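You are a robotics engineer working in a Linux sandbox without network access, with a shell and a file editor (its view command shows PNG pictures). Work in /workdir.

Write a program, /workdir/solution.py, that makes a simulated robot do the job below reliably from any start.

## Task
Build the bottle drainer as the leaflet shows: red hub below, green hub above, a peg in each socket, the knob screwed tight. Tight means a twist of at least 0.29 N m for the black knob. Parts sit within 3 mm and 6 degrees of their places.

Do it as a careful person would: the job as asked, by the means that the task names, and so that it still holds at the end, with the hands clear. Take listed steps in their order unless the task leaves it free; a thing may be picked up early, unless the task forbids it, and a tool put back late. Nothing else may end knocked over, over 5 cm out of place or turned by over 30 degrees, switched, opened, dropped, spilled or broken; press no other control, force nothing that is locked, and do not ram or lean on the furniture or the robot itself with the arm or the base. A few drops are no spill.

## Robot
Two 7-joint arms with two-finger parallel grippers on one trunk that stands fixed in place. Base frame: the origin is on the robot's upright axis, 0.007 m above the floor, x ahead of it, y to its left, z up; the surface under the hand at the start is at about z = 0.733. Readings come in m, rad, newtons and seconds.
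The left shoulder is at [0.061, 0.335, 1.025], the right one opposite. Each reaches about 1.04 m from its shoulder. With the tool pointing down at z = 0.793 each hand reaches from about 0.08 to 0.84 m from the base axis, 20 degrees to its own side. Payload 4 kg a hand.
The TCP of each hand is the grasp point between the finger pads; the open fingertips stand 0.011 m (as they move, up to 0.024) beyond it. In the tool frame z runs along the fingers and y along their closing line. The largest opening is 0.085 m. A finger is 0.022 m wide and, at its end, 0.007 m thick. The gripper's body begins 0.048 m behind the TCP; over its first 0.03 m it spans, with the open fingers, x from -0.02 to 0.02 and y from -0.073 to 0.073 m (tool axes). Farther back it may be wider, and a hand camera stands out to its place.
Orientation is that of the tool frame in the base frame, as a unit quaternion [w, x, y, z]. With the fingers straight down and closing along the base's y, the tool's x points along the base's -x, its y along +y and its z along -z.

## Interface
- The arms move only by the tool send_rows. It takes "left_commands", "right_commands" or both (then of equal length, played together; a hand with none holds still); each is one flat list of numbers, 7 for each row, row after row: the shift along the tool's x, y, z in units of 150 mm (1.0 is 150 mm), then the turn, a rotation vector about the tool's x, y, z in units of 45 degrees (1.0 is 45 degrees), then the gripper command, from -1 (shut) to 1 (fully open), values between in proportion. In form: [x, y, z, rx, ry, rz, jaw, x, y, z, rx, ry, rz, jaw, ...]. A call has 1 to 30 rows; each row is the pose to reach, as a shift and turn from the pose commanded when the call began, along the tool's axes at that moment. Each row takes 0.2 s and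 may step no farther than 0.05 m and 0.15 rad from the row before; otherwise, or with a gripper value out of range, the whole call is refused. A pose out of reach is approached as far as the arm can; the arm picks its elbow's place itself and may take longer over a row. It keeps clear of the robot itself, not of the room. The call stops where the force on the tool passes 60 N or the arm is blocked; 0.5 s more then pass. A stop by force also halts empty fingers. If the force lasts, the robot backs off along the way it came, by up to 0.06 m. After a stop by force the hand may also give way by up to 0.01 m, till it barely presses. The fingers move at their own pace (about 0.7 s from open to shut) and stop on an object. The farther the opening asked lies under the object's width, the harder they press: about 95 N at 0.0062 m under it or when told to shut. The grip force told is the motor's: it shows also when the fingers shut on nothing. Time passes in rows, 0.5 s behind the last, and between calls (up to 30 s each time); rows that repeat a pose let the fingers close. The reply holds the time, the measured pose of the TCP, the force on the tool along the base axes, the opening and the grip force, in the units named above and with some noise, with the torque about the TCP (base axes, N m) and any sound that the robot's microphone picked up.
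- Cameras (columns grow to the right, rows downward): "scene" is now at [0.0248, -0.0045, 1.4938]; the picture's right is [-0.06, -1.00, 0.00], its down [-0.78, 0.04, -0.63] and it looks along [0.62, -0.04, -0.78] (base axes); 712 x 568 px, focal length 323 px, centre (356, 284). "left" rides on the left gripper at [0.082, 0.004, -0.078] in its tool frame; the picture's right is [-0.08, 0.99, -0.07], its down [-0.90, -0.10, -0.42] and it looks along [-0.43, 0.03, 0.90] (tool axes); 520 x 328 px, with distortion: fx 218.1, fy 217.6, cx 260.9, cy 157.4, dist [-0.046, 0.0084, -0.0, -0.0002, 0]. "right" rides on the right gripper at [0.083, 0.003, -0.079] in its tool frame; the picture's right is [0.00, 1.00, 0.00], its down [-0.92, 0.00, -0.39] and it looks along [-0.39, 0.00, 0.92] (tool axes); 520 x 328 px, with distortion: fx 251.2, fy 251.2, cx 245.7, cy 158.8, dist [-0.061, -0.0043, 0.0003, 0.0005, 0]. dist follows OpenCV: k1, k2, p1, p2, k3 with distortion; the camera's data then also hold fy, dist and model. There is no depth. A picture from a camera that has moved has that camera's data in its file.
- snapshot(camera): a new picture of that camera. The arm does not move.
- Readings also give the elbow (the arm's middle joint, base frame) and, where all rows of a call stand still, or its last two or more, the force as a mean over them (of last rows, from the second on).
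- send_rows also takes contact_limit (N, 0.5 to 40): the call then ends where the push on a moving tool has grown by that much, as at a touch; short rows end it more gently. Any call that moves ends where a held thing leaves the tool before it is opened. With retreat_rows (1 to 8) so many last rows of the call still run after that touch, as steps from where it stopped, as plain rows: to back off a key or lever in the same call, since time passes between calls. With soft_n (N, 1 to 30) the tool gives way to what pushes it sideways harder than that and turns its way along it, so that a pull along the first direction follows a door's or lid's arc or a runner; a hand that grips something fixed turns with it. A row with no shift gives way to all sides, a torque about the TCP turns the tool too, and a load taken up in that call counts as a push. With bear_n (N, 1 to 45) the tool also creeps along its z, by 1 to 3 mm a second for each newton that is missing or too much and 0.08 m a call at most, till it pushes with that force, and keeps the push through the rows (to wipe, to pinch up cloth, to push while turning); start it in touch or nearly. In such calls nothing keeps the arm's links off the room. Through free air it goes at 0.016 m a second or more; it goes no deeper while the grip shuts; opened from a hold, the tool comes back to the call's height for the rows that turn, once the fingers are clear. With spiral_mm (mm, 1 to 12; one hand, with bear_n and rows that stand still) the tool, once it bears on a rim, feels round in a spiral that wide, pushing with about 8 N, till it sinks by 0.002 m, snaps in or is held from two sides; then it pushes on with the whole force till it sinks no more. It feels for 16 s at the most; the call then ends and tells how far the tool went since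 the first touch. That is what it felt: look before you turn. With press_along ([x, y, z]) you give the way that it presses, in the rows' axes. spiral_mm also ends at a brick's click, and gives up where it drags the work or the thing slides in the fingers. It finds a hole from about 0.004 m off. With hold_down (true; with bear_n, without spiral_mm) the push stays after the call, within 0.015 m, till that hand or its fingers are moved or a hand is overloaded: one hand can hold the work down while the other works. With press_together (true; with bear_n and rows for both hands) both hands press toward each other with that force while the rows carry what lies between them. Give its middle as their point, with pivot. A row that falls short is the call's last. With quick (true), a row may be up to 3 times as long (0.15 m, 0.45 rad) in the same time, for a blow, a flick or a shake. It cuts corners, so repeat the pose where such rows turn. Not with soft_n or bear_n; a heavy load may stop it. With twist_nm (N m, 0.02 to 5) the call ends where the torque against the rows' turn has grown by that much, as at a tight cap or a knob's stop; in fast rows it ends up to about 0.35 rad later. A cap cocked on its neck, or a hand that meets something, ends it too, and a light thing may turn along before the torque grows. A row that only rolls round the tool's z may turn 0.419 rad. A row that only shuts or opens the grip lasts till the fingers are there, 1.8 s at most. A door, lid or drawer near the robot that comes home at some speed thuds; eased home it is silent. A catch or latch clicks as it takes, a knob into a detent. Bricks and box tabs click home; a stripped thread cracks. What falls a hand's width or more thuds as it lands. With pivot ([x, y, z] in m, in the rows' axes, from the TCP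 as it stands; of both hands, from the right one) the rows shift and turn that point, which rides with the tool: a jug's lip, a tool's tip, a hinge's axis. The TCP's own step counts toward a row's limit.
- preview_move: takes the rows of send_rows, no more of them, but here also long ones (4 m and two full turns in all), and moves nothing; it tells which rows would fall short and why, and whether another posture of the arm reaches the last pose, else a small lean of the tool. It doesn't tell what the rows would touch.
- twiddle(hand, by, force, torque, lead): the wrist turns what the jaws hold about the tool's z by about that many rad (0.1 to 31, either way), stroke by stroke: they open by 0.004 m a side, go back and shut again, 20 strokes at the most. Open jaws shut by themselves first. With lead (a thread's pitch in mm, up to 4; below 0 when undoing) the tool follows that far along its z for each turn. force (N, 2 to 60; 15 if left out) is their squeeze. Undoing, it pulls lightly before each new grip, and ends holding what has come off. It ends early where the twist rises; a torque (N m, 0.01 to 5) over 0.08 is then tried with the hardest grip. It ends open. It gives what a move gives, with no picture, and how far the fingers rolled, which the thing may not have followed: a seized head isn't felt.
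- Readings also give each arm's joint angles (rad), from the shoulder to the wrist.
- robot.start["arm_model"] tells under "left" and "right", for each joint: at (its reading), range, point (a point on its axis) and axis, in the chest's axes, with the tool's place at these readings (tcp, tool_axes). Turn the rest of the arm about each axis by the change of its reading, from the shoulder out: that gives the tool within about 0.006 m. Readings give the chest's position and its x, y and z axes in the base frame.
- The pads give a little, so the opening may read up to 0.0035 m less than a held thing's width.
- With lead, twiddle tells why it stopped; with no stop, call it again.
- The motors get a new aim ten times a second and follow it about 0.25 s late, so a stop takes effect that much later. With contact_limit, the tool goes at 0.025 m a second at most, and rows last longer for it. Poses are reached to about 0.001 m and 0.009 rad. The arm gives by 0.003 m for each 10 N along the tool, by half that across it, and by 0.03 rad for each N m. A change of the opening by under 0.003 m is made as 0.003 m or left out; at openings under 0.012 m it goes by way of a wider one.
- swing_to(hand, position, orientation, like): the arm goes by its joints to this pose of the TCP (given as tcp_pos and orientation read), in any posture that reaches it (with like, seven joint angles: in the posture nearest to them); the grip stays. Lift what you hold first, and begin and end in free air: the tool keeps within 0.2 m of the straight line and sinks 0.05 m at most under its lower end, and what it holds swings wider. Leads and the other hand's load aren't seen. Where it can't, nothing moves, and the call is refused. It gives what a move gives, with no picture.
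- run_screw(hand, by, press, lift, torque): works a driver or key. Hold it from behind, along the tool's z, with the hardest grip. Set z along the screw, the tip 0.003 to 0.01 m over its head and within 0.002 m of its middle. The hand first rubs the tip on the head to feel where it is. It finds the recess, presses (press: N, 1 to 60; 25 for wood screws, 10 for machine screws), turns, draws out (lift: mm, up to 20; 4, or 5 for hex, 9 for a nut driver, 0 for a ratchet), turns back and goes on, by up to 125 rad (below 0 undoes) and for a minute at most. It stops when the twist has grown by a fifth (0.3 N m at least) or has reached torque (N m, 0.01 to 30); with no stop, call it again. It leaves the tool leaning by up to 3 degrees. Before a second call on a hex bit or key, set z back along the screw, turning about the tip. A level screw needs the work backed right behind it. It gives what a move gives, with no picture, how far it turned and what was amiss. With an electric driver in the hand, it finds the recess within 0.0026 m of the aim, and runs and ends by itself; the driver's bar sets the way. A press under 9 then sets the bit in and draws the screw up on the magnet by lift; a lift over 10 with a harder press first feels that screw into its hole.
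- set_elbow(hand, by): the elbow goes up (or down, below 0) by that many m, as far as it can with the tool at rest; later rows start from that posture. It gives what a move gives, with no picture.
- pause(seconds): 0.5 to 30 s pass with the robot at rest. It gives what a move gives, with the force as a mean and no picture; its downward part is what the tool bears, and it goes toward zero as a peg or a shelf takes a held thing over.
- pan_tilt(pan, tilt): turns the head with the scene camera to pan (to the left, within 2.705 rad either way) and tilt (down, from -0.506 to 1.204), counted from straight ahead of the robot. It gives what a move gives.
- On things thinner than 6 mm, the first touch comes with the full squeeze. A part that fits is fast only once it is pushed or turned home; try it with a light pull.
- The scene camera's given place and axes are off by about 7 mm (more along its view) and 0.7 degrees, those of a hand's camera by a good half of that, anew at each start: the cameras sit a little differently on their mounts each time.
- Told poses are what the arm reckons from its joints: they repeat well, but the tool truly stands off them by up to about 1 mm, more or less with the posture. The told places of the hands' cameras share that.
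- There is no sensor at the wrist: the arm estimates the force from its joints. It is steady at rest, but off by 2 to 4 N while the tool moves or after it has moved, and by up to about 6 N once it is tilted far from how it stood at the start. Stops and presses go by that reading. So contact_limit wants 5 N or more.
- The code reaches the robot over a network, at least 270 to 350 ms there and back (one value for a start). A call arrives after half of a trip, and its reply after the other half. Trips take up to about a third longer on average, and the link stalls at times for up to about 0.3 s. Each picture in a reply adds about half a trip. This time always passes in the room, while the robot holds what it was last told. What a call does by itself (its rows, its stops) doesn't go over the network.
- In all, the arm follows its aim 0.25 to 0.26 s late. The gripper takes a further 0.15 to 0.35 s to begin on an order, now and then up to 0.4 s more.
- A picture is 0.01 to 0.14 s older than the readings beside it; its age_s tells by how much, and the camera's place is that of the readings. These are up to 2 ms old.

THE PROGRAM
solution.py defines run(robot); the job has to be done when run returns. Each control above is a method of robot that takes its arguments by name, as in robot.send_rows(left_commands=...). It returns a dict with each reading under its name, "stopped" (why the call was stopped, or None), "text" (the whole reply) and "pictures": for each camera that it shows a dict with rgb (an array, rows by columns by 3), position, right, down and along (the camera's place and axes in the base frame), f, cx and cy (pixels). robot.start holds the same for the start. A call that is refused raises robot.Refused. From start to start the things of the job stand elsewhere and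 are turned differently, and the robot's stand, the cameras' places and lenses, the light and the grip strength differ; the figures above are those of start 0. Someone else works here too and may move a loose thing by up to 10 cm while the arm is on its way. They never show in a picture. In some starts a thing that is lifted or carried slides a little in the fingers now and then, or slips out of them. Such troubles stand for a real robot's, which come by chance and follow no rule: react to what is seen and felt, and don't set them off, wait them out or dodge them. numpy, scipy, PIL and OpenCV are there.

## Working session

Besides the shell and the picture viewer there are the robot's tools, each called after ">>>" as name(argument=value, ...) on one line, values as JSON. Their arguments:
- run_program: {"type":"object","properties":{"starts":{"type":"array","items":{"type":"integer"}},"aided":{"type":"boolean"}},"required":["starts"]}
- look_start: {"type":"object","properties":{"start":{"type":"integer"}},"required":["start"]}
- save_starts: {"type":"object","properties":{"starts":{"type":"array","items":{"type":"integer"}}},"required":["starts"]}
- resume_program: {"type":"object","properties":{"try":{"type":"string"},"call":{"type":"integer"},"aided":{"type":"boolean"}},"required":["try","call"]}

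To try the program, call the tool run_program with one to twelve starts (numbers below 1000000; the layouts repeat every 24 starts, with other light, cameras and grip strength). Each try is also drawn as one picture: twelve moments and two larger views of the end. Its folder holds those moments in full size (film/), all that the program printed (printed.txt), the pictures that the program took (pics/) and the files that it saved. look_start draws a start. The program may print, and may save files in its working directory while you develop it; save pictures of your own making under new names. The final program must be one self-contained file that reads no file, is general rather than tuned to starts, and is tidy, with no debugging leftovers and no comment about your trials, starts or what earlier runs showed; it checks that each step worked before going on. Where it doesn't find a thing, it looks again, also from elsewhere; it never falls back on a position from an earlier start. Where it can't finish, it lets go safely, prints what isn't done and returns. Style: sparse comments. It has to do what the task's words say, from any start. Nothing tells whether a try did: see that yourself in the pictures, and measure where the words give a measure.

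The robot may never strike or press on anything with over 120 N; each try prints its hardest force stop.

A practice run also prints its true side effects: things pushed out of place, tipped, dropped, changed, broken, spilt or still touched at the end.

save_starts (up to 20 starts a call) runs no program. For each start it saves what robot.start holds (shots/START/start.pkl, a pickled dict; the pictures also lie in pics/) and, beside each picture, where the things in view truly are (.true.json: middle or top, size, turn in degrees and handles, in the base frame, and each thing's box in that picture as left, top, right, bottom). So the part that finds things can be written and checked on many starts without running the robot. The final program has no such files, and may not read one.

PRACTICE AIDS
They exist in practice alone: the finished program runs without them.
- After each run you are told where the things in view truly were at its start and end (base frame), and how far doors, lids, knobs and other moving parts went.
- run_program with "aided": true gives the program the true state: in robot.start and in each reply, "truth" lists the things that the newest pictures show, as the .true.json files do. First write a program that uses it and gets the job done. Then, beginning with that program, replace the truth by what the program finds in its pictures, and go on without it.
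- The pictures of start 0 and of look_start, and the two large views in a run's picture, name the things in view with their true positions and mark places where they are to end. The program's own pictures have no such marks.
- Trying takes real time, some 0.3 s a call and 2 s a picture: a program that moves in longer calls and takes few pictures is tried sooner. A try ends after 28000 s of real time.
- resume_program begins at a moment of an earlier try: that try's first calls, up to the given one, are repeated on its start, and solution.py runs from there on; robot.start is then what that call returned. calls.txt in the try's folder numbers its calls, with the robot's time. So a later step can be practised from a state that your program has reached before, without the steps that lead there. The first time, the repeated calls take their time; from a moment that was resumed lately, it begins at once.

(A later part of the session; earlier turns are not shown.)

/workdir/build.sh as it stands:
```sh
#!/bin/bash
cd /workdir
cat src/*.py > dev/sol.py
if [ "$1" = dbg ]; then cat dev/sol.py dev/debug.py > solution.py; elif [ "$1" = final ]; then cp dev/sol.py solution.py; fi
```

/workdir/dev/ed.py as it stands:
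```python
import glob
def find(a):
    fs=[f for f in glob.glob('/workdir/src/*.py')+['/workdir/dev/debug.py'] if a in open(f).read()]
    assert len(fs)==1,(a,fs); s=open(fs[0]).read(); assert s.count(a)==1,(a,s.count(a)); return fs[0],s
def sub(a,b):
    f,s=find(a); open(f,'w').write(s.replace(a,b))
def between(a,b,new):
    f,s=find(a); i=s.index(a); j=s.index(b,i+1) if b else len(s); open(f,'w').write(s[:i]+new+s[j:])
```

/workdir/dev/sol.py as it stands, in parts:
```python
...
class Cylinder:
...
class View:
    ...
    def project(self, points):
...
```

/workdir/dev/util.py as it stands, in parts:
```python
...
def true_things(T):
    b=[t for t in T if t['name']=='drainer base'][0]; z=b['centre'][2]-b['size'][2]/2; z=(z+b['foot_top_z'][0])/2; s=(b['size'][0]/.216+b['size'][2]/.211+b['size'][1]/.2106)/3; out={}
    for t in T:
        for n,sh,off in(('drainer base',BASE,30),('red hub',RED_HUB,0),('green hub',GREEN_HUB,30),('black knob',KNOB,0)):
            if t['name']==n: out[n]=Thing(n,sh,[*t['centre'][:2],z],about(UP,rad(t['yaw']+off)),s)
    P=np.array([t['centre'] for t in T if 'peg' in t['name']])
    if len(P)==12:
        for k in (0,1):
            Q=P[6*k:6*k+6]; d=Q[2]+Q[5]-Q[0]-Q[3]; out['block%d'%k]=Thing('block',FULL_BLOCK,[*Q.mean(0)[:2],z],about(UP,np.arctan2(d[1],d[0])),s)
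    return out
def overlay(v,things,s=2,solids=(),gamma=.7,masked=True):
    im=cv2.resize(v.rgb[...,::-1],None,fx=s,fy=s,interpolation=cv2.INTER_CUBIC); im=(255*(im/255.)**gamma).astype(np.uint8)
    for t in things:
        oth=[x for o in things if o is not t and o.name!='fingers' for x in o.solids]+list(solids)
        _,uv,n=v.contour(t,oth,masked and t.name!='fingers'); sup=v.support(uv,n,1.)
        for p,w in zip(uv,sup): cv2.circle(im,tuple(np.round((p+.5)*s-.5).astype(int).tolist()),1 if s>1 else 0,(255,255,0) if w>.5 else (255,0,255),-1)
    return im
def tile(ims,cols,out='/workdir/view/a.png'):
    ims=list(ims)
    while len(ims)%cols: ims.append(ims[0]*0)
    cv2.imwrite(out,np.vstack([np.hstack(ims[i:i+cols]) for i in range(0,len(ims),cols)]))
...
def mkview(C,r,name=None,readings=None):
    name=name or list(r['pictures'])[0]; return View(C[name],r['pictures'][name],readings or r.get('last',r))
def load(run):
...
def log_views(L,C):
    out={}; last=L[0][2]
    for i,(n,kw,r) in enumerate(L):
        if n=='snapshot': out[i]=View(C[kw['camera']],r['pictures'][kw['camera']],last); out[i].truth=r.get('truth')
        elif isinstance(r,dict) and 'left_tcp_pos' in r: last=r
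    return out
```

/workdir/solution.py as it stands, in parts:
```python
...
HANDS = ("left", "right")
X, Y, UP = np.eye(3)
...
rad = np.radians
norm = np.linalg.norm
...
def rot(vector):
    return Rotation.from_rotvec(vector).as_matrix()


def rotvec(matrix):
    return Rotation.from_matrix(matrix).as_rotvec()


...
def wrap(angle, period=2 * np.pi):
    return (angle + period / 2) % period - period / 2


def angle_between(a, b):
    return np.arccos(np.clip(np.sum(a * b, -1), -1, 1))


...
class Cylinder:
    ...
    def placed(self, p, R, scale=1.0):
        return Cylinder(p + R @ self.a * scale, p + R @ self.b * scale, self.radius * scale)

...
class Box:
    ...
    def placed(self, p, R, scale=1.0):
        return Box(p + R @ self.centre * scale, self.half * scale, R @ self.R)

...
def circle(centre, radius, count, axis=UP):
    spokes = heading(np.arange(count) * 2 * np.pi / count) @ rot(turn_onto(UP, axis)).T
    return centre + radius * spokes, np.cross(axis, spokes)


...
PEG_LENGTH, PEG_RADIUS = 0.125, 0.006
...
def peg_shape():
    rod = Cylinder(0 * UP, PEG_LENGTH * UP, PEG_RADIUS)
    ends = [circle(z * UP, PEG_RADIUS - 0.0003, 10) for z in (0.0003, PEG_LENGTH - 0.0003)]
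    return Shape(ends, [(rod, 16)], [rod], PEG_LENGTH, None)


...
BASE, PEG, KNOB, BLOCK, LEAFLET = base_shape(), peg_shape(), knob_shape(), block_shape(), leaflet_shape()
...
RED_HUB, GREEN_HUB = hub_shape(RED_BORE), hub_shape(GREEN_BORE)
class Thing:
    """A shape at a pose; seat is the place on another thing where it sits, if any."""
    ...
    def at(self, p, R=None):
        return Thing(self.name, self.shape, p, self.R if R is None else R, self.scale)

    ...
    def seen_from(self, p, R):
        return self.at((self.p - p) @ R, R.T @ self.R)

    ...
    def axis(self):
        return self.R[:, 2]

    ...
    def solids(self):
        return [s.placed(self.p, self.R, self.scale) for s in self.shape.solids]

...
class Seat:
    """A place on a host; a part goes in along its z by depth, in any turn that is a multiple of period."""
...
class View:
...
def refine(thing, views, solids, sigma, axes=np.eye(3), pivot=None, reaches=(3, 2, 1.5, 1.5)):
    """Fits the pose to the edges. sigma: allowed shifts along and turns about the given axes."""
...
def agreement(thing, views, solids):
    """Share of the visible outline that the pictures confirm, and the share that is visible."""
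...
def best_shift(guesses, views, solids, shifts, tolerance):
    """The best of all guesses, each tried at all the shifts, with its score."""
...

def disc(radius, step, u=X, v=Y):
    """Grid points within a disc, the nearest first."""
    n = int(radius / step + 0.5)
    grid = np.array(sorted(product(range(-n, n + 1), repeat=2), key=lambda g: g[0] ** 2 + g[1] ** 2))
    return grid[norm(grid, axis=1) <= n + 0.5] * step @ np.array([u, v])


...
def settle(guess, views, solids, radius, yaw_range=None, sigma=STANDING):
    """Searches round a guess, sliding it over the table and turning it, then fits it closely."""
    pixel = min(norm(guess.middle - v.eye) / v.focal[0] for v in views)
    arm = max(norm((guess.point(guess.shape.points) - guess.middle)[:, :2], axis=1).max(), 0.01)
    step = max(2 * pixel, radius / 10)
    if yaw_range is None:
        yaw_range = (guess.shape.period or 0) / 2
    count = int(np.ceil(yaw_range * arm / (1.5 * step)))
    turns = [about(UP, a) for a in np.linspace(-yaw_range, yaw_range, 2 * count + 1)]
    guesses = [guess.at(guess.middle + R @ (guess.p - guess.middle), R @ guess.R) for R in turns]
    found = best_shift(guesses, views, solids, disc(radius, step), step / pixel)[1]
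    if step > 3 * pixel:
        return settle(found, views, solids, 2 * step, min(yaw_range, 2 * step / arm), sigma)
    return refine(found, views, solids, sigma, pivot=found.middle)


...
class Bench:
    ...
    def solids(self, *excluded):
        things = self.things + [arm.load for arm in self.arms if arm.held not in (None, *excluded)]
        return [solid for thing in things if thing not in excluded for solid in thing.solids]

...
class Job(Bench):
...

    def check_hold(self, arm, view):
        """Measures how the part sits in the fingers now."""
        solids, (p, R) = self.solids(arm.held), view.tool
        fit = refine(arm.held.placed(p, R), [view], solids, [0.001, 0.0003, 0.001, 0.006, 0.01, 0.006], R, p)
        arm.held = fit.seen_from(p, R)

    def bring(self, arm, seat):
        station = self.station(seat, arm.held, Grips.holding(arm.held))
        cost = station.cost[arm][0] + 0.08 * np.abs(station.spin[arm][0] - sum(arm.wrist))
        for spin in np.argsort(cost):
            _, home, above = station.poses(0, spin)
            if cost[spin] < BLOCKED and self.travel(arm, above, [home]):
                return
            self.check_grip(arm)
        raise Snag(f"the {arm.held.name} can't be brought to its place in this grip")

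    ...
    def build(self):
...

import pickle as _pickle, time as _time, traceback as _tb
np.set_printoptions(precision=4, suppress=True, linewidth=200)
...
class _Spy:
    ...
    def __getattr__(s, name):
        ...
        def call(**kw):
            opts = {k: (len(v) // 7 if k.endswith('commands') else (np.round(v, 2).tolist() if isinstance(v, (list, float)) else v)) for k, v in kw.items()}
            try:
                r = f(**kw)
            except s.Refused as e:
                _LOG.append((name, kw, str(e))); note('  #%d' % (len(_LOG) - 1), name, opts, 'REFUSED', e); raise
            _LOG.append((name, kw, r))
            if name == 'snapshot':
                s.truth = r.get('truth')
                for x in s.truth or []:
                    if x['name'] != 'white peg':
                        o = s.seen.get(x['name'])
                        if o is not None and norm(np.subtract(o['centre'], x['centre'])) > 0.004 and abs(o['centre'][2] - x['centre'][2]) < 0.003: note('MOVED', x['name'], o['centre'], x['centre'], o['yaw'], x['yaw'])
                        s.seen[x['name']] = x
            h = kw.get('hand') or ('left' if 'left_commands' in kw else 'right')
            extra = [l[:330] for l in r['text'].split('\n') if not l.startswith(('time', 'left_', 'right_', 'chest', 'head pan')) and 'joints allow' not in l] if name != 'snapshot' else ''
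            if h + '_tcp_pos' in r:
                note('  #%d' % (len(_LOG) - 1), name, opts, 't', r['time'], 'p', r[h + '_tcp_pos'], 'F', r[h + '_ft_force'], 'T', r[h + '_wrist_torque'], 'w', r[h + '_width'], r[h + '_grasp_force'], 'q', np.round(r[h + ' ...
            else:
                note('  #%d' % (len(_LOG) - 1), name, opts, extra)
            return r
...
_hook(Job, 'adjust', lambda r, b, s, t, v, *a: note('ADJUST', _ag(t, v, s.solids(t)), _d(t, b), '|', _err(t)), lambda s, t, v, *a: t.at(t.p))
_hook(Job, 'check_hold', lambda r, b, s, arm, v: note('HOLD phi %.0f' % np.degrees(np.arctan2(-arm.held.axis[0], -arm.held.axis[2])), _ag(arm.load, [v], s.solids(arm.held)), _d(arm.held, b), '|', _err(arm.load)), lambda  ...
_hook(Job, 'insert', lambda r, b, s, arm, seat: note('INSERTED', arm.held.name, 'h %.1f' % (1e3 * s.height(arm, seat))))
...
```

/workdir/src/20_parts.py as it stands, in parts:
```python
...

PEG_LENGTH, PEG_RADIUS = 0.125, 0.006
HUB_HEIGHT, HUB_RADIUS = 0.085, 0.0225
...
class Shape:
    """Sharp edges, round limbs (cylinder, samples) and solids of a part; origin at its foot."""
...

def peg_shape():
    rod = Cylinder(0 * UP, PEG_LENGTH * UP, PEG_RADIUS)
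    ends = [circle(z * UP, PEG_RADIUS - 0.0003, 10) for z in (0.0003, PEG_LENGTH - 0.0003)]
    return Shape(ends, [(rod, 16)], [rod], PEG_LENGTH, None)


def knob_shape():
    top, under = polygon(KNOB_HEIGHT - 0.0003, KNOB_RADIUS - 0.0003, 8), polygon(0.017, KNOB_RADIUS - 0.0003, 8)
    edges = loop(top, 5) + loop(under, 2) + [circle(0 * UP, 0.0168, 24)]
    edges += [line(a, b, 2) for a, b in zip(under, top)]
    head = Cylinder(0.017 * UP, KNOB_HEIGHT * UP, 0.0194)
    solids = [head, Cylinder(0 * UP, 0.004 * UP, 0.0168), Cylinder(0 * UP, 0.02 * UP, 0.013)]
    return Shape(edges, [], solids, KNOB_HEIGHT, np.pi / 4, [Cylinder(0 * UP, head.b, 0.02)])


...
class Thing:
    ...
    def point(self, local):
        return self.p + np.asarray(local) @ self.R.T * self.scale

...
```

```bash
cd /workdir/dev && cat >> util.py <<'EOF'
SHAPES={'base':BASE,'peg':PEG,'knob':KNOB,'block':BLOCK,'leaflet':LEAFLET,'red hub':RED_HUB,'green hub':GREEN_HUB}
class Replay:
    class Refused(Exception): pass
    class End(BaseException): pass
    def __init__(s,L,on=None): s.L=L; s.i=0; s.start=L[0][2]; s.on=on
    def __getattr__(s,name):
        def call(**kw):
            s.i+=1
            if s.i>=len(s.L) or s.L[s.i][0]!=name: raise s.End(s.i,name)
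            if s.on: s.on(s.i)
            if isinstance(s.L[s.i][2],str): raise s.Refused(s.L[s.i][2])
            return s.L[s.i][2]
        return call
def states(run):
    """program state just before each snapshot, by replaying the run's own code"""
    import os
    f=f'/workdir/runs/{run}/states.pkl'; L=load(run)
    if not os.path.exists(f):
        src=open(f'/workdir/runs/{run}/solution.py').read(); G={'note':lambda *a:None,'print':lambda *a:None}; exec(src[:src.index('import pickle as _pickle')],G); out={}
        def on(i):
            if L[i][0]=='snapshot':
                d=lambda t:t and (t.name,t.p,t.R,t.scale,job.things.index(t.seat.host) if t.seat and t.seat.host in job.things else None)
                out[i]=dict(things=[d(t) for t in job.things],held={a.hand:d(a.held) for a in job.arms},fix={n:c.fix.copy() for n,c in job.link.cameras.items()},table=job.table)
        job=G['Job'](Replay(L,on))
        try: job.build()
        except BaseException as e: print('replay ended',repr(e))
        pickle.dump(out,open(f,'wb'))
    return L,pickle.load(open(f,'rb'))
def job_at(L,S,i):
    job=Job(Replay(L)); s=S[i]; mk=lambda d:d and Thing(d[0],SHAPES[d[0]],*d[1:4])
    job.things=[mk(d) for d in s['things']]; job.table=s['table']; job.clutter=[]
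    for t,d in zip(job.things,s['things']):
        if d[4] is not None: h=job.things[d[4]]; t.seat=Seat(h,(t.p-h.p)@h.R/h.scale,h.R.T@t.R,0.03)
    job.parts={t.name:t for t in job.things}
    for a in job.arms: a.held=mk(s['held'][a.hand])
    for n,c in job.link.cameras.items(): c.fix=s['fix'][n]
    job.link.readings=[r for _,_,r in L[:i] if isinstance(r,dict) and 'left_tcp_pos' in r][-1]
    for a in job.arms: a.aim=a.pose
    c=L[i][1]['camera']; v=View(job.link.cameras[c],L[i][2]['pictures'][c],job.link.readings); v.truth=L[i][2].get('truth')
    return job,v
TN={'base':('drainer base',30),'red hub':('red hub',0),'green hub':('green hub',30),'knob':('black knob',0),'peg':('white peg',0)}
def terr(t,truth):
    T=[x for x in truth or [] if x['name']==TN[t.name][0]]
    if not T: return np.full(3,np.nan),np.nan,np.nan
    x=min(T,key=lambda x:norm(x['centre']-t.middle))
    return 1e3*(t.middle-x['centre']),np.degrees(angle_between(t.axis,UP))-x['tilt'],np.degrees(wrap(np.arctan2(t.R[1,0],t.R[0,0])-rad(x['yaw']+TN[t.name][1]),t.shape.period)) if t.shape.period else 0
EOF
cat > e2.py <<'EOF'
from ed import *
sub("circle(z * UP, PEG_RADIUS - 0.0003, 10)","circle(z * UP, PEG_RADIUS - 0.0003, 16)")
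sub("def disc(radius,",'''def best_pose(guess, views, solids, shifts, turns, pivot, tolerance):
    """The best of a guess's small shifts and turns about the pivot; of equals, the first."""
    guesses = [guess.at(pivot + R @ (guess.p - pivot), R @ guess.R) for R in rot(np.array(turns))]
    return best_shift(guesses, views, solids, shifts, tolerance)[1]


def spread(limit, step):
    """Values from -limit to limit, the smallest first."""
    return sorted(np.linspace(-limit, limit, 2 * int(np.ceil(limit / step)) + 1), key=abs)


def disc(radius,''')
between("    count = int(np.ceil(yaw_range * arm","    if step > 3 * pixel","""    turns = np.outer(spread(yaw_range, 1.5 * step / arm), UP)
    found = best_pose(guess, views, solids, disc(radius, step), turns, guess.middle, step / pixel)
""")
between("    def check_hold(self, arm, view):","    def bring(",'''    def check_hold(self, arm, view):
        """Measures how the part sits in the fingers now; it may have slid and turned between the pads."""
        solids, (p, R) = self.solids(arm.held), view.tool
        load = arm.held.placed(p, R)
        fit = refine(load, [view], solids, [0.001, 0.0003, 0.001, 0.006, 0.01, 0.006], R, p)
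        rolls = spread(0.2, 0.05) if load.shape.period else [0]
        turns = [pitch * R[:, 1] + roll * load.axis for pitch in spread(0.2, 0.03) for roll in rolls]
        slid = best_pose(fit, [view], solids, disc(0.012, 0.001, R[:, 0], R[:, 2]), turns, p, 2.0)
        slid = refine(slid, [view], solids, [0.003, 0.0005, 0.003, 0.02, 0.05, 0.02], R, p, (3, 2, 1.5, 1.5, 1.5))
        self.dbg = fit, slid
        if agreement(slid, [view], solids)[0] > agreement(fit, [view], solids)[0] + 0.1:
            fit = slid
        arm.held = fit.seen_from(p, R)

''')
EOF
python e2.py && ../build.sh && cat > h2.py <<'EOF'
from util import *
ims=[]
for run in sys.argv[1:]:
    L,S=states(run)
    for i in S:
        c=L[i][1]['camera']
        if S[i]['held'].get(c) and not (S[i]['held'][c][0]=='knob' and i>335):
            job,v=job_at(L,S,i); arm=job.arms[HANDS.index(c)]; so=job.solids(arm.held); t0=time.time(); job.check_hold(arm,v); R=v.tool[1]
            o=[]
            for t in job.dbg:
                e,dt,dy=terr(t,v.truth); o.append('%.2f %s %.1f %.1f'%(agreement(t,[v],so)[0],np.round(e@R,1),dt,dy))
            a,b=job.dbg; d=(b.p-a.p)@R*1e3
            if norm(d)>1.5:
                print(run[-2:],i,a.name,'phi %.0f'%np.degrees(np.arctan2(-arm.held.axis[0],-arm.held.axis[2])),*o,'tip',np.round(d,1),'%.1f'%np.degrees(rotvec(b.R@a.R.T)@R[:,1]),sep=' | ')
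                if agreement(b,[v],so)[0]>agreement(a,[v],so)[0]+.1: ims.append(overlay(v,[b],2,so)[:,330:710]); cv2.putText(ims[-1],str(i),(5,20),0,.6,(0,255,255),2)
tile(ims[:10],5)
EOF
python h2.py 013_start96 013_start97 013_start98 013_start99
```

```text
96 | 67 | peg | phi 40 | 0.89 [-0.8  0.3  0.3] 0.3 0.0 | 0.94 [-3.   0.3 -1.1] 3.1 0.0 | tip | [ 0.6 -0.  -3.9] | 3.4
96 | 70 | peg | phi 40 | 0.91 [-1.5  0.4  0.2] -0.2 0.0 | 0.93 [ 3.2  0.3 -1.1] -1.3 0.0 | tip | [-0.6 -0.   2.6] | -5.9
96 | 89 | peg | phi 30 | 0.80 [0.2 0.5 0.5] 0.3 0.0 | 0.78 [-1.3  0.5  3.6] 1.1 0.0 | tip | [-0.3 -0.2  2.4] | 1.3
96 | 110 | peg | phi 10 | 0.80 [-0.4 -0.2  0.5] 0.3 0.0 | 0.70 [-7.2 -0.5  6.7] 4.7 0.0 | tip | [-1.5 -0.3  5. ] | 4.9
96 | 130 | peg | phi 7 | 0.71 [-0.8  1.   0.9] 0.5 0.0 | 0.83 [ 2.9  0.9 -2.6] 2.8 0.0 | tip | [ 0.6  0.  -3. ] | -2.8
96 | 133 | peg | phi 10 | 0.81 [-1.5  0.9  1.4] 0.1 0.0 | 0.75 [-3.   0.9  6.3] 9.7 0.0 | tip | [ 8.8 -0.1  2.2] | 9.6
96 | 148 | peg | phi 10 | 0.83 [0.1 0.2 0.7] 0.3 0.0 | 0.88 [ 1.8  0.2 -6.1] 0.3 0.0 | tip | [ 1.9  0.  -6.8] | 0.2
96 | 151 | peg | phi 18 | 0.69 [0.1 0.1 1.1] 0.0 0.0 | 0.80 [1.2 0.1 3.1] -3.7 0.0 | tip | [ 9.7 -0.4 -0.1] | 7.9
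96 | 168 | peg | phi 10 | 0.79 [0.4 0.2 0.5] 0.3 0.0 | 0.84 [ 3.   0.2 -1.7] 2.2 0.0 | tip | [ 0.5  0.1 -1.9] | -1.9
96 | 171 | peg | phi 7 | 0.60 [0.8 0.2 0.9] 0.1 0.0 | 0.72 [ 6.  -0.  -5.5] 3.3 0.0 | tip | [ 1.7 -0.3 -5.8] | -3.2
96 | 215 | peg | phi 64 | 0.77 [ 0.  -0.5  1.2] 0.1 0.0 | 0.93 [-2.5 -0.5  1.7] 2.4 0.0 | tip | [-0.2  0.  -3.7] | 4.4
96 | 232 | peg | phi 30 | 0.78 [-0.2  0.4  1. ] 0.5 0.0 | 0.80 [-0.9  0.5  3.1] 0.4 0.0 | tip | [-0.6  0.3  2.1] | 0.1
96 | 235 | peg | phi 30 | 0.74 [0.  0.6 0.5] 0.0 0.0 | 0.82 [2.7 0.6 0.3] 1.8 0.0 | tip | [-0.5  0.   1.5] | -3.3
96 | 250 | peg | phi -0 | 0.77 [ 0.  -0.2  0.9] 0.4 0.0 | 0.82 [ 2.5 -0.2 -1.7] 1.7 0.0 | tip | [ 0.9 -0.  -2.6] | -1.3
96 | 253 | peg | phi -0 | 0.68 [ 0.1 -0.4  0.6] 0.1 0.0 | 0.77 [-1.9 -0.3  6.6] -5.6 0.0 | tip | [7.1 0.5 5.4] | 8.3
96 | 270 | peg | phi 20 | 0.78 [-0.3 -0.8  0.4] 0.3 0.0 | 0.79 [-4.9 -0.7  4.1] 4.2 0.0 | tip | [-0.2  0.1  1.9] | 4.3
96 | 273 | peg | phi 20 | 0.71 [-1.4 -0.9 -1.1] 0.0 0.0 | 0.73 [-6.4 -0.9  4.1] -2.1 0.0 | tip | [-0.4 -0.1  3.3] | 4.5
96 | 288 | peg | phi 10 | 0.70 [-0.4 -0.7  0.2] 0.2 0.0 | 0.72 [-6.  -0.6  6. ] 4.3 0.0 | tip | [-1.2  0.2  4.8] | 4.1
96 | 291 | peg | phi 14 | 0.67 [-1.2 -0.5 -1.6] -0.1 0.0 | 0.79 [-6.1 -0.7  4.8] 2.7 0.0 | tip | [-1.5 -0.2  5.6] | 3.2
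96 | 306 | peg | phi 40 | 0.81 [-0.2 -0.8  0.4] 0.4 0.0 | 0.87 [ 1.  -0.8  1.7] 1.3 0.0 | tip | [-0.2 -0.1  2.5] | -1.6
96 | 309 | peg | phi 40 | 0.86 [-0.4  0.7  0.1] 0.1 0.0 | 0.86 [-5.3  0.6  2.6] 5.1 0.0 | tip | [ 0.5  0.  -2.7] | 6.9
96 | 327 | knob | phi -20 | 0.64 [0.1 0.4 1.2] 0.2 0.3 | 0.73 [-2.3  0.5  3.4] 3.9 0.3 | tip | [-1.3  0.2  2.6] | 4.0
96 | 330 | knob | phi -20 | 0.68 [-0.2  0.2  1.2] 0.3 0.7 | 0.66 [-3.5  0.3  4.2] 3.7 0.6 | tip | [-2.2  0.1  3.3] | 3.9
replay ended Snag("the red hub doesn't go in")
97 | 48 | red hub | phi 55 | 0.39 [ 2.5  0.4 -0.8] 0.4 4.3 | 0.75 [1.2 0.4 0.3] 0.3 -0.4 | tip | [-1.5  0.2  1.2] | -0.3
97 | 51 | red hub | phi 55 | 0.46 [ 2.9  0.7 -1.8] 0.2 4.7 | 0.77 [ 1.   0.5 -0.3] 0.6 -0.3 | tip | [-2.3 -0.3  1.9] | -0.8
97 | 57 | red hub | phi 55 | 0.39 [ 3.1  1.1 -1.8] -0.5 4.8 | 0.80 [ 1.3  0.8 -0.4] 0.2 -0.2 | tip | [-2.1 -0.3  1.8] | -0.7
97 | 63 | red hub | phi 55 | 0.37 [ 3.5  0.3 -1.8] -0.5 4.9 | 0.78 [ 1.9  0.1 -0.6] 0.0 -0.2 | tip | [-1.9 -0.5  1.6] | -0.6
replay ended Snag("the peg doesn't go in")
98 | 65 | peg | phi 50 | 0.92 [-1.  -0.4  0.7] 0.8 0.0 | 0.97 [ 0.  -0.4  2. ] 2.6 0.0 | tip | [-0.3 -0.1  2.8] | -1.9
98 | 86 | peg | phi 30 | 0.94 [ 0.2  0.4 -0.1] 0.5 0.0 | 0.97 [-0.8  0.4 -2. ] 1.2 0.0 | tip | [ 0.5 -0.1 -2.7] | 1.7
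98 | 106 | peg | phi 10 | 0.79 [-0.3 -1.2  1. ] 0.3 0.0 | 0.84 [-6.5 -1.2  6.3] 4.7 0.0 | tip | [-1.3  0.1  4.3] | 4.9
98 | 109 | peg | phi 9 | 0.74 [ 0.  -0.3 -0. ] 0.0 0.0 | 0.75 [-5.1 -0.1  4.3] -3.5 0.0 | tip | [-1.2  0.1  3.5] | 4.0
98 | 126 | peg | phi 10 | 0.82 [-0.8  0.   1.2] 0.5 0.0 | 0.88 [-6.4 -0.2  3.9] 4.4 0.0 | tip | [-0.8 -0.3  1.6] | 4.9
98 | 129 | peg | phi 9 | 0.71 [-0.2 -0.6  1.1] -0.3 0.0 | 0.69 [-6.8 -0.8  7.3] 3.9 0.0 | tip | [-1.9 -0.3  5.2] | 4.7
98 | 144 | peg | phi 6 | 0.83 [-1.5  0.3  1.5] 0.5 0.0 | 0.93 [ 3.   0.3 -3. ] 3.8 0.0 | tip | [ 1.1  0.1 -4.1] | -3.3
98 | 147 | peg | phi 9 | 0.89 [-1.6 -0.   1.7] -0.3 0.0 | 0.82 [-6.1 -0.1  6. ] 2.4 0.0 | tip | [-1.3 -0.1  3.7] | 3.1
98 | 164 | peg | phi 10 | 0.75 [-0.2 -0.   0.5] 0.3 0.0 | 0.73 [-6.1 -0.1  5.2] 4.8 0.0 | tip | [-1.1 -0.1  3.6] | 4.9
98 | 167 | peg | phi 10 | 0.58 [ 0.5 -0.6 -0.1] 1.9 0.0 | 0.67 [-4.8 -0.6  5.5] 3.3 0.0 | tip | [-3.8 -0.2  5.3] | 1.4
98 | 207 | peg | phi 49 | 0.86 [ 0.2  0.1 -0.1] 0.2 0.0 | 0.92 [-2.9  0.  -2.5] 6.2 0.0 | tip | [ 0.9 -0.3 -7.6] | 6.4
98 | 228 | peg | phi 29 | 0.90 [-0.5 -0.6 -0.2] -0.4 0.0 | 0.94 [-2.7 -0.5  3.5] 0.5 0.0 | tip | [-0.4  0.1  2.7] | 2.0
98 | 231 | peg | phi 33 | 0.60 [-2.5 -0.1  1.4] 0.9 0.0 | 0.81 [-0.9 -0.1  2.5] 0.2 0.0 | tip | [ 4.7 -0.  -0.8] | 3.5
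98 | 237 | peg | phi 33 | 0.60 [-2.4  0.7  1.5] 0.9 0.0 | 0.82 [-1.   0.8  2.7] 0.2 0.0 | tip | [ 4.5  0.  -0.7] | 3.5
98 | 243 | peg | phi 38 | 0.61 [-2.   0.1  0.7] 1.3 0.0 | 0.89 [-4.1  0.2  2. ] -0.1 0.0 | tip | [ 5.2  0.  -3.5] | 8.6
replay ended Snag("the peg doesn't go in")
99 | 67 | peg | phi 60 | 0.74 [0.4 0.2 0.8] 0.2 0.0 | 0.80 [-0.4  0.2  0.1] 2.8 0.0 | tip | [ 0.6 -0.1 -3.2] | 2.6
99 | 70 | peg | phi 58 | 0.75 [0.8 0.1 0.9] -0.0 0.0 | 0.91 [-0.1  0.2  2.3] -1.5 0.0 | tip | [-1.8  0.1  2.9] | -1.7
99 | 88 | peg | phi 39 | 0.71 [-0.8  0.3  0.2] 0.3 0.0 | 0.81 [-0.   0.3  2.1] 1.7 0.0 | tip | [-0.3 -0.2  2.8] | -1.4
99 | 91 | peg | phi 39 | 0.87 [-1.2 -0.  -0. ] -0.2 0.0 | 0.90 [-2.7 -0.1  3.8] 1.3 0.0 | tip | [-0.1 -0.1  2.7] | 1.7
99 | 108 | peg | phi 9 | 0.78 [-0.3 -0.3  1.4] 0.7 0.0 | 0.88 [-3.3 -0.4 -6.8] 5.6 0.0 | tip | [ 3.3 -0.2 -9.6] | 6.2
99 | 111 | peg | phi 10 | 0.80 [-0.7 -0.1  0.3] 0.1 0.0 | 0.84 [-7.3 -0.1  6.8] 4.3 0.0 | tip | [-1.5  0.1  5.4] | 4.9
99 | 128 | peg | phi 10 | 0.80 [ 0.3 -0.3  1.1] 0.2 0.0 | 0.75 [-4.5 -0.4  7.1] 3.1 0.0 | tip | [-1.5 -0.2  5.3] | 3.3
99 | 131 | peg | phi 10 | 0.83 [-0.1  0.8  1.2] -0.0 0.0 | 0.80 [-0.8  0.8  6.5] 8.3 0.0 | tip | [ 8.9 -0.   2.8] | 9.4
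99 | 146 | peg | phi 7 | 0.62 [ 0.2 -0.1  0.9] 0.5 0.0 | 0.82 [-3.   0.2  9.1] 7.6 0.0 | tip | [5.1 0.6 7.7] | 7.8
99 | 149 | peg | phi -1 | 0.72 [ 1.4 -0.   1.4] -0.0 0.0 | 0.75 [-1.1  0.1  8.8] 0.5 0.0 | tip | [5.  0.3 7. ] | 7.1
99 | 166 | peg | phi -1 | 0.79 [ 0.1 -0.6  1. ] 0.4 0.0 | 0.80 [-1.1 -0.7  6.5] 8.0 0.0 | tip | [ 7.6 -0.4  5. ] | 8.5
99 | 169 | peg | phi -1 | 0.77 [-0.3  0.3  0.6] 0.3 0.0 | 0.79 [-1.8  0.2  6.6] -1.1 0.0 | tip | [ 7.3 -0.1  5.4] | 8.4
99 | 210 | peg | phi 60 | 0.84 [-0.4 -0.4  1.1] 0.5 0.0 | 0.66 [-1.3 -0.5  0.1] 8.1 0.0 | tip | [ 3.1 -0.1 -9.1] | 8.6
99 | 213 | peg | phi 60 | 0.80 [-0.9  0.1  1.4] -0.1 0.0 | 0.89 [-5.8 -0.   2.3] 5.8 0.0 | tip | [-0.2 -0.3 -9.2] | 10.7
99 | 219 | peg | phi 60 | 0.79 [-1.1 -0.2  1.3] 0.0 0.0 | 0.66 [-3.2 -0.4 -0.8] 5.9 0.0 | tip | [  3.1  -0.4 -13.5] | 11.9
99 | 225 | peg | phi 60 | 0.78 [-1.3  0.4  0.8] 0.3 0.0 | 0.84 [-3.6  0.3  2.7] 2.5 0.0 | tip | [ 0.1 -0.1 -2.5] | 4.8
```

```bash
cd /workdir/dev && cat > h3.py <<'EOF'
from util import *
ims=[]
for run in sys.argv[1:]:
    L,S=states(run); o=[]
    for i in S:
        c=L[i][1]['camera']
        if S[i]['held'].get(c) and S[i]['held'][c][0]=='peg':
            job,v=job_at(L,S,i); arm=job.arms[HANDS.index(c)]; so=job.solids(arm.held); p,R=v.tool; t=arm.held.placed(p,R)
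            t=refine(t,[v],so,[0,.0005,0,.006,0,.006],R,p)
            uv=v.project(t.p).astype(int); im=overlay(v,[t],3,so); im=cv2.copyMakeBorder(im,90,90,90,90,cv2.BORDER_CONSTANT); top=v.project(t.point(UP*PEG_LENGTH)).astype(int).clip(0,[519,327]); uv=uv.clip(0,[519,327])
            a=np.vstack([im[uv[1]*3+30:uv[1]*3+150,uv[0]*3+30:uv[0]*3+150],im[top[1]*3+30:top[1]*3+150,top[0]*3+30:top[0]*3+150]]).copy(); cv2.putText(a,'%d %.0f'%(i,np.degrees(np.arctan2(-arm.held.axis[0],-arm.held.axis[2]))),(2,12),0,.4,(0,255,255),1); ims.append(a)
tile(ims[:52],13)
EOF
python h3.py 013_start98 013_start99 013_start96
```

```text
(no output)
```

View /workdir/view/a.png

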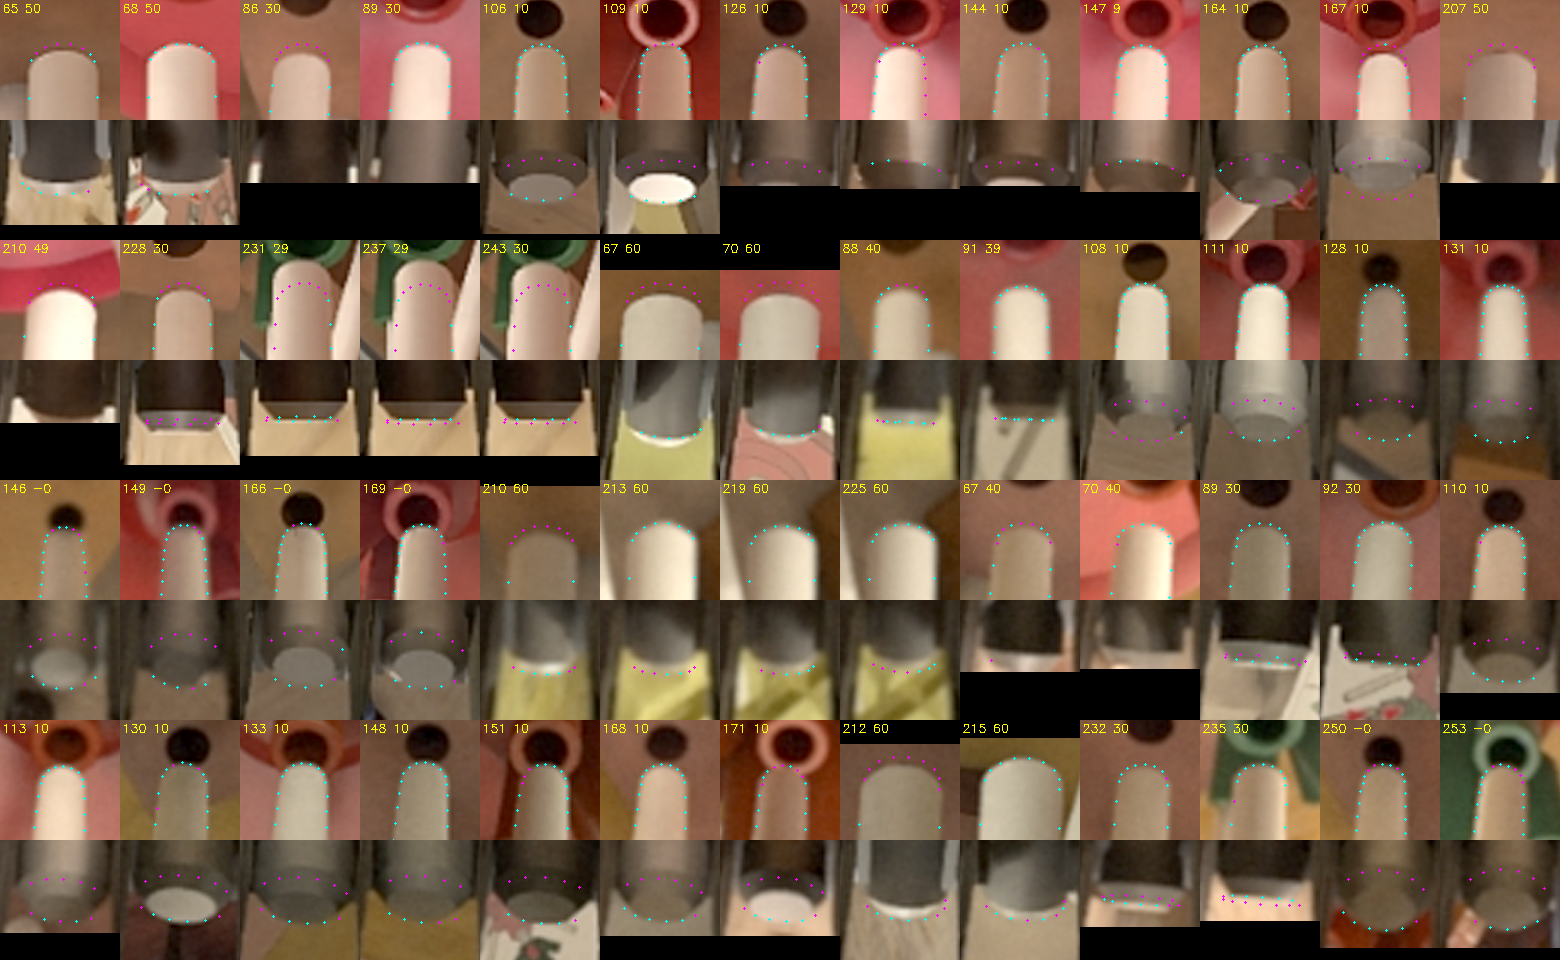

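```bash
cd /workdir/dev && cat > e3.py <<'EOF'
from ed import *
between("def peg_shape():","def knob_shape",'''def peg_shape():
    rod, whole = (Cylinder(inset * UP, (PEG_LENGTH - inset) * UP, PEG_RADIUS) for inset in (PEG_CHAMFER, 0))
    core = Cylinder(whole.a, whole.b, PEG_RADIUS - PEG_CHAMFER)
    ends = [circle(end, part.radius, 12) for part in (rod, core) for end in (part.a, part.b)]
    return Shape(ends, [(rod, 16)], [rod, core], PEG_LENGTH, None, [whole])


''')
sub("PEG_LENGTH, PEG_RADIUS = 0.125, 0.006","PEG_LENGTH, PEG_RADIUS, PEG_CHAMFER = 0.125, 0.006, 0.002")
EOF
python e3.py && ../build.sh && cat > h2.py <<'EOF'
from util import *
rows=[]
for run in sys.argv[1:]:
    L,S=states(run)
    for i in S:
        c=L[i][1]['camera']
        if S[i]['held'].get(c) and S[i]['held'][c][0]=='peg':
            job,v=job_at(L,S,i); arm=job.arms[HANDS.index(c)]; so=job.solids(arm.held); p,R=v.tool; t=arm.held.placed(p,R)
            a=refine(t,[v],so,[0.001,0.0003,0.001,0.006,0.01,0.006],R,p)
            b=best_pose(a,[v],so,np.zeros((1,3)),np.outer(spread(.2,.01),R[:,1]),p,1.0)
            b=refine(b,[v],so,[0.0007,0.0003,0.0007,0.006,0.03,0.006],R,p)
            c_=best_pose(a,[v],so,np.outer(spread(.008,.0005),a.axis),np.outer(spread(.2,.01),R[:,1]),p,1.0)
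            c_=refine(c_,[v],so,[0.0007,0.0003,0.0007,0.006,0.03,0.006],R,p)
            F=np.column_stack([np.cross(R[:,1],a.axis),R[:,1],a.axis])
            rows.append([int(run[-2:]),i,np.degrees(np.arctan2(-arm.held.axis[0],-arm.held.axis[2]))]+[x for q in (a,b,c_) for x in (agreement(q,[v],so)[0],*((q.p-t.p)@F*1e3)[::2])])
rows=np.array(rows); np.set_printoptions(precision=2,linewidth=200); print(len(rows),rows.mean(0),np.median(np.abs(rows),0))
print(rows[(np.abs(rows[:,[7,10,11]]).max(1)>1.8)])
EOF
python h2.py 013_start96 013_start98 013_start99
```

```text
58 [ 97.45 165.91  25.34   0.79  -0.33   0.2    0.8   -0.9    0.24   0.81  -1.52   0.46] [ 98.   150.    19.77   0.79   0.42   0.42   0.81   0.53   0.46   0.82   0.62   0.55]
[[ 96.   215.    59.57   0.79  -1.56  -0.04   0.68 -10.55   0.66   0.68 -10.55   0.66]
 [ 96.   235.    30.25   0.76  -0.82  -0.43   0.76  -0.98  -0.43   0.78  -8.03  -0.54]
 [ 98.    86.    29.95   0.92   0.9    0.48   0.93   0.98   0.51   0.9    1.88  -0.47]
 [ 98.   129.     9.82   0.54   0.77  -0.83   0.55   1.    -0.81   0.63 -13.95   1.29]
 [ 98.   167.     9.68   0.67   0.87  -0.56   0.74   2.55  -0.4    0.74   2.51  -0.27]
 [ 98.   207.    49.7    0.88   0.15   0.24   0.86   0.07   0.3    0.93  -2.73   2.2 ]
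 [ 98.   210.    49.44   0.91   0.23   0.08   0.92   0.34   0.04   0.85   2.97  -1.8 ]
 [ 98.   231.    29.5    0.58  -0.42  -0.11   0.83  -7.32  -0.06   0.84  -7.3   -0.07]
 [ 98.   237.    29.44   0.61  -1.12  -0.41   0.79  -7.32  -0.35   0.8   -7.33  -0.36]
 [ 98.   243.    29.63   0.62   0.47  -0.34   0.87  -6.99  -0.27   0.87  -6.98  -0.28]
 [ 99.    70.    60.12   0.71   0.15   0.56   0.71   0.14   0.58   0.74  -1.61   1.91]
 [ 99.   108.     9.89   0.65  -0.24   0.49   0.65  -0.33   0.53   0.65  -4.17   7.6 ]
 [ 99.   149.    -0.34   0.73  -0.2    0.63   0.74  -0.4    0.62   0.74  -7.4   -0.62]]
```

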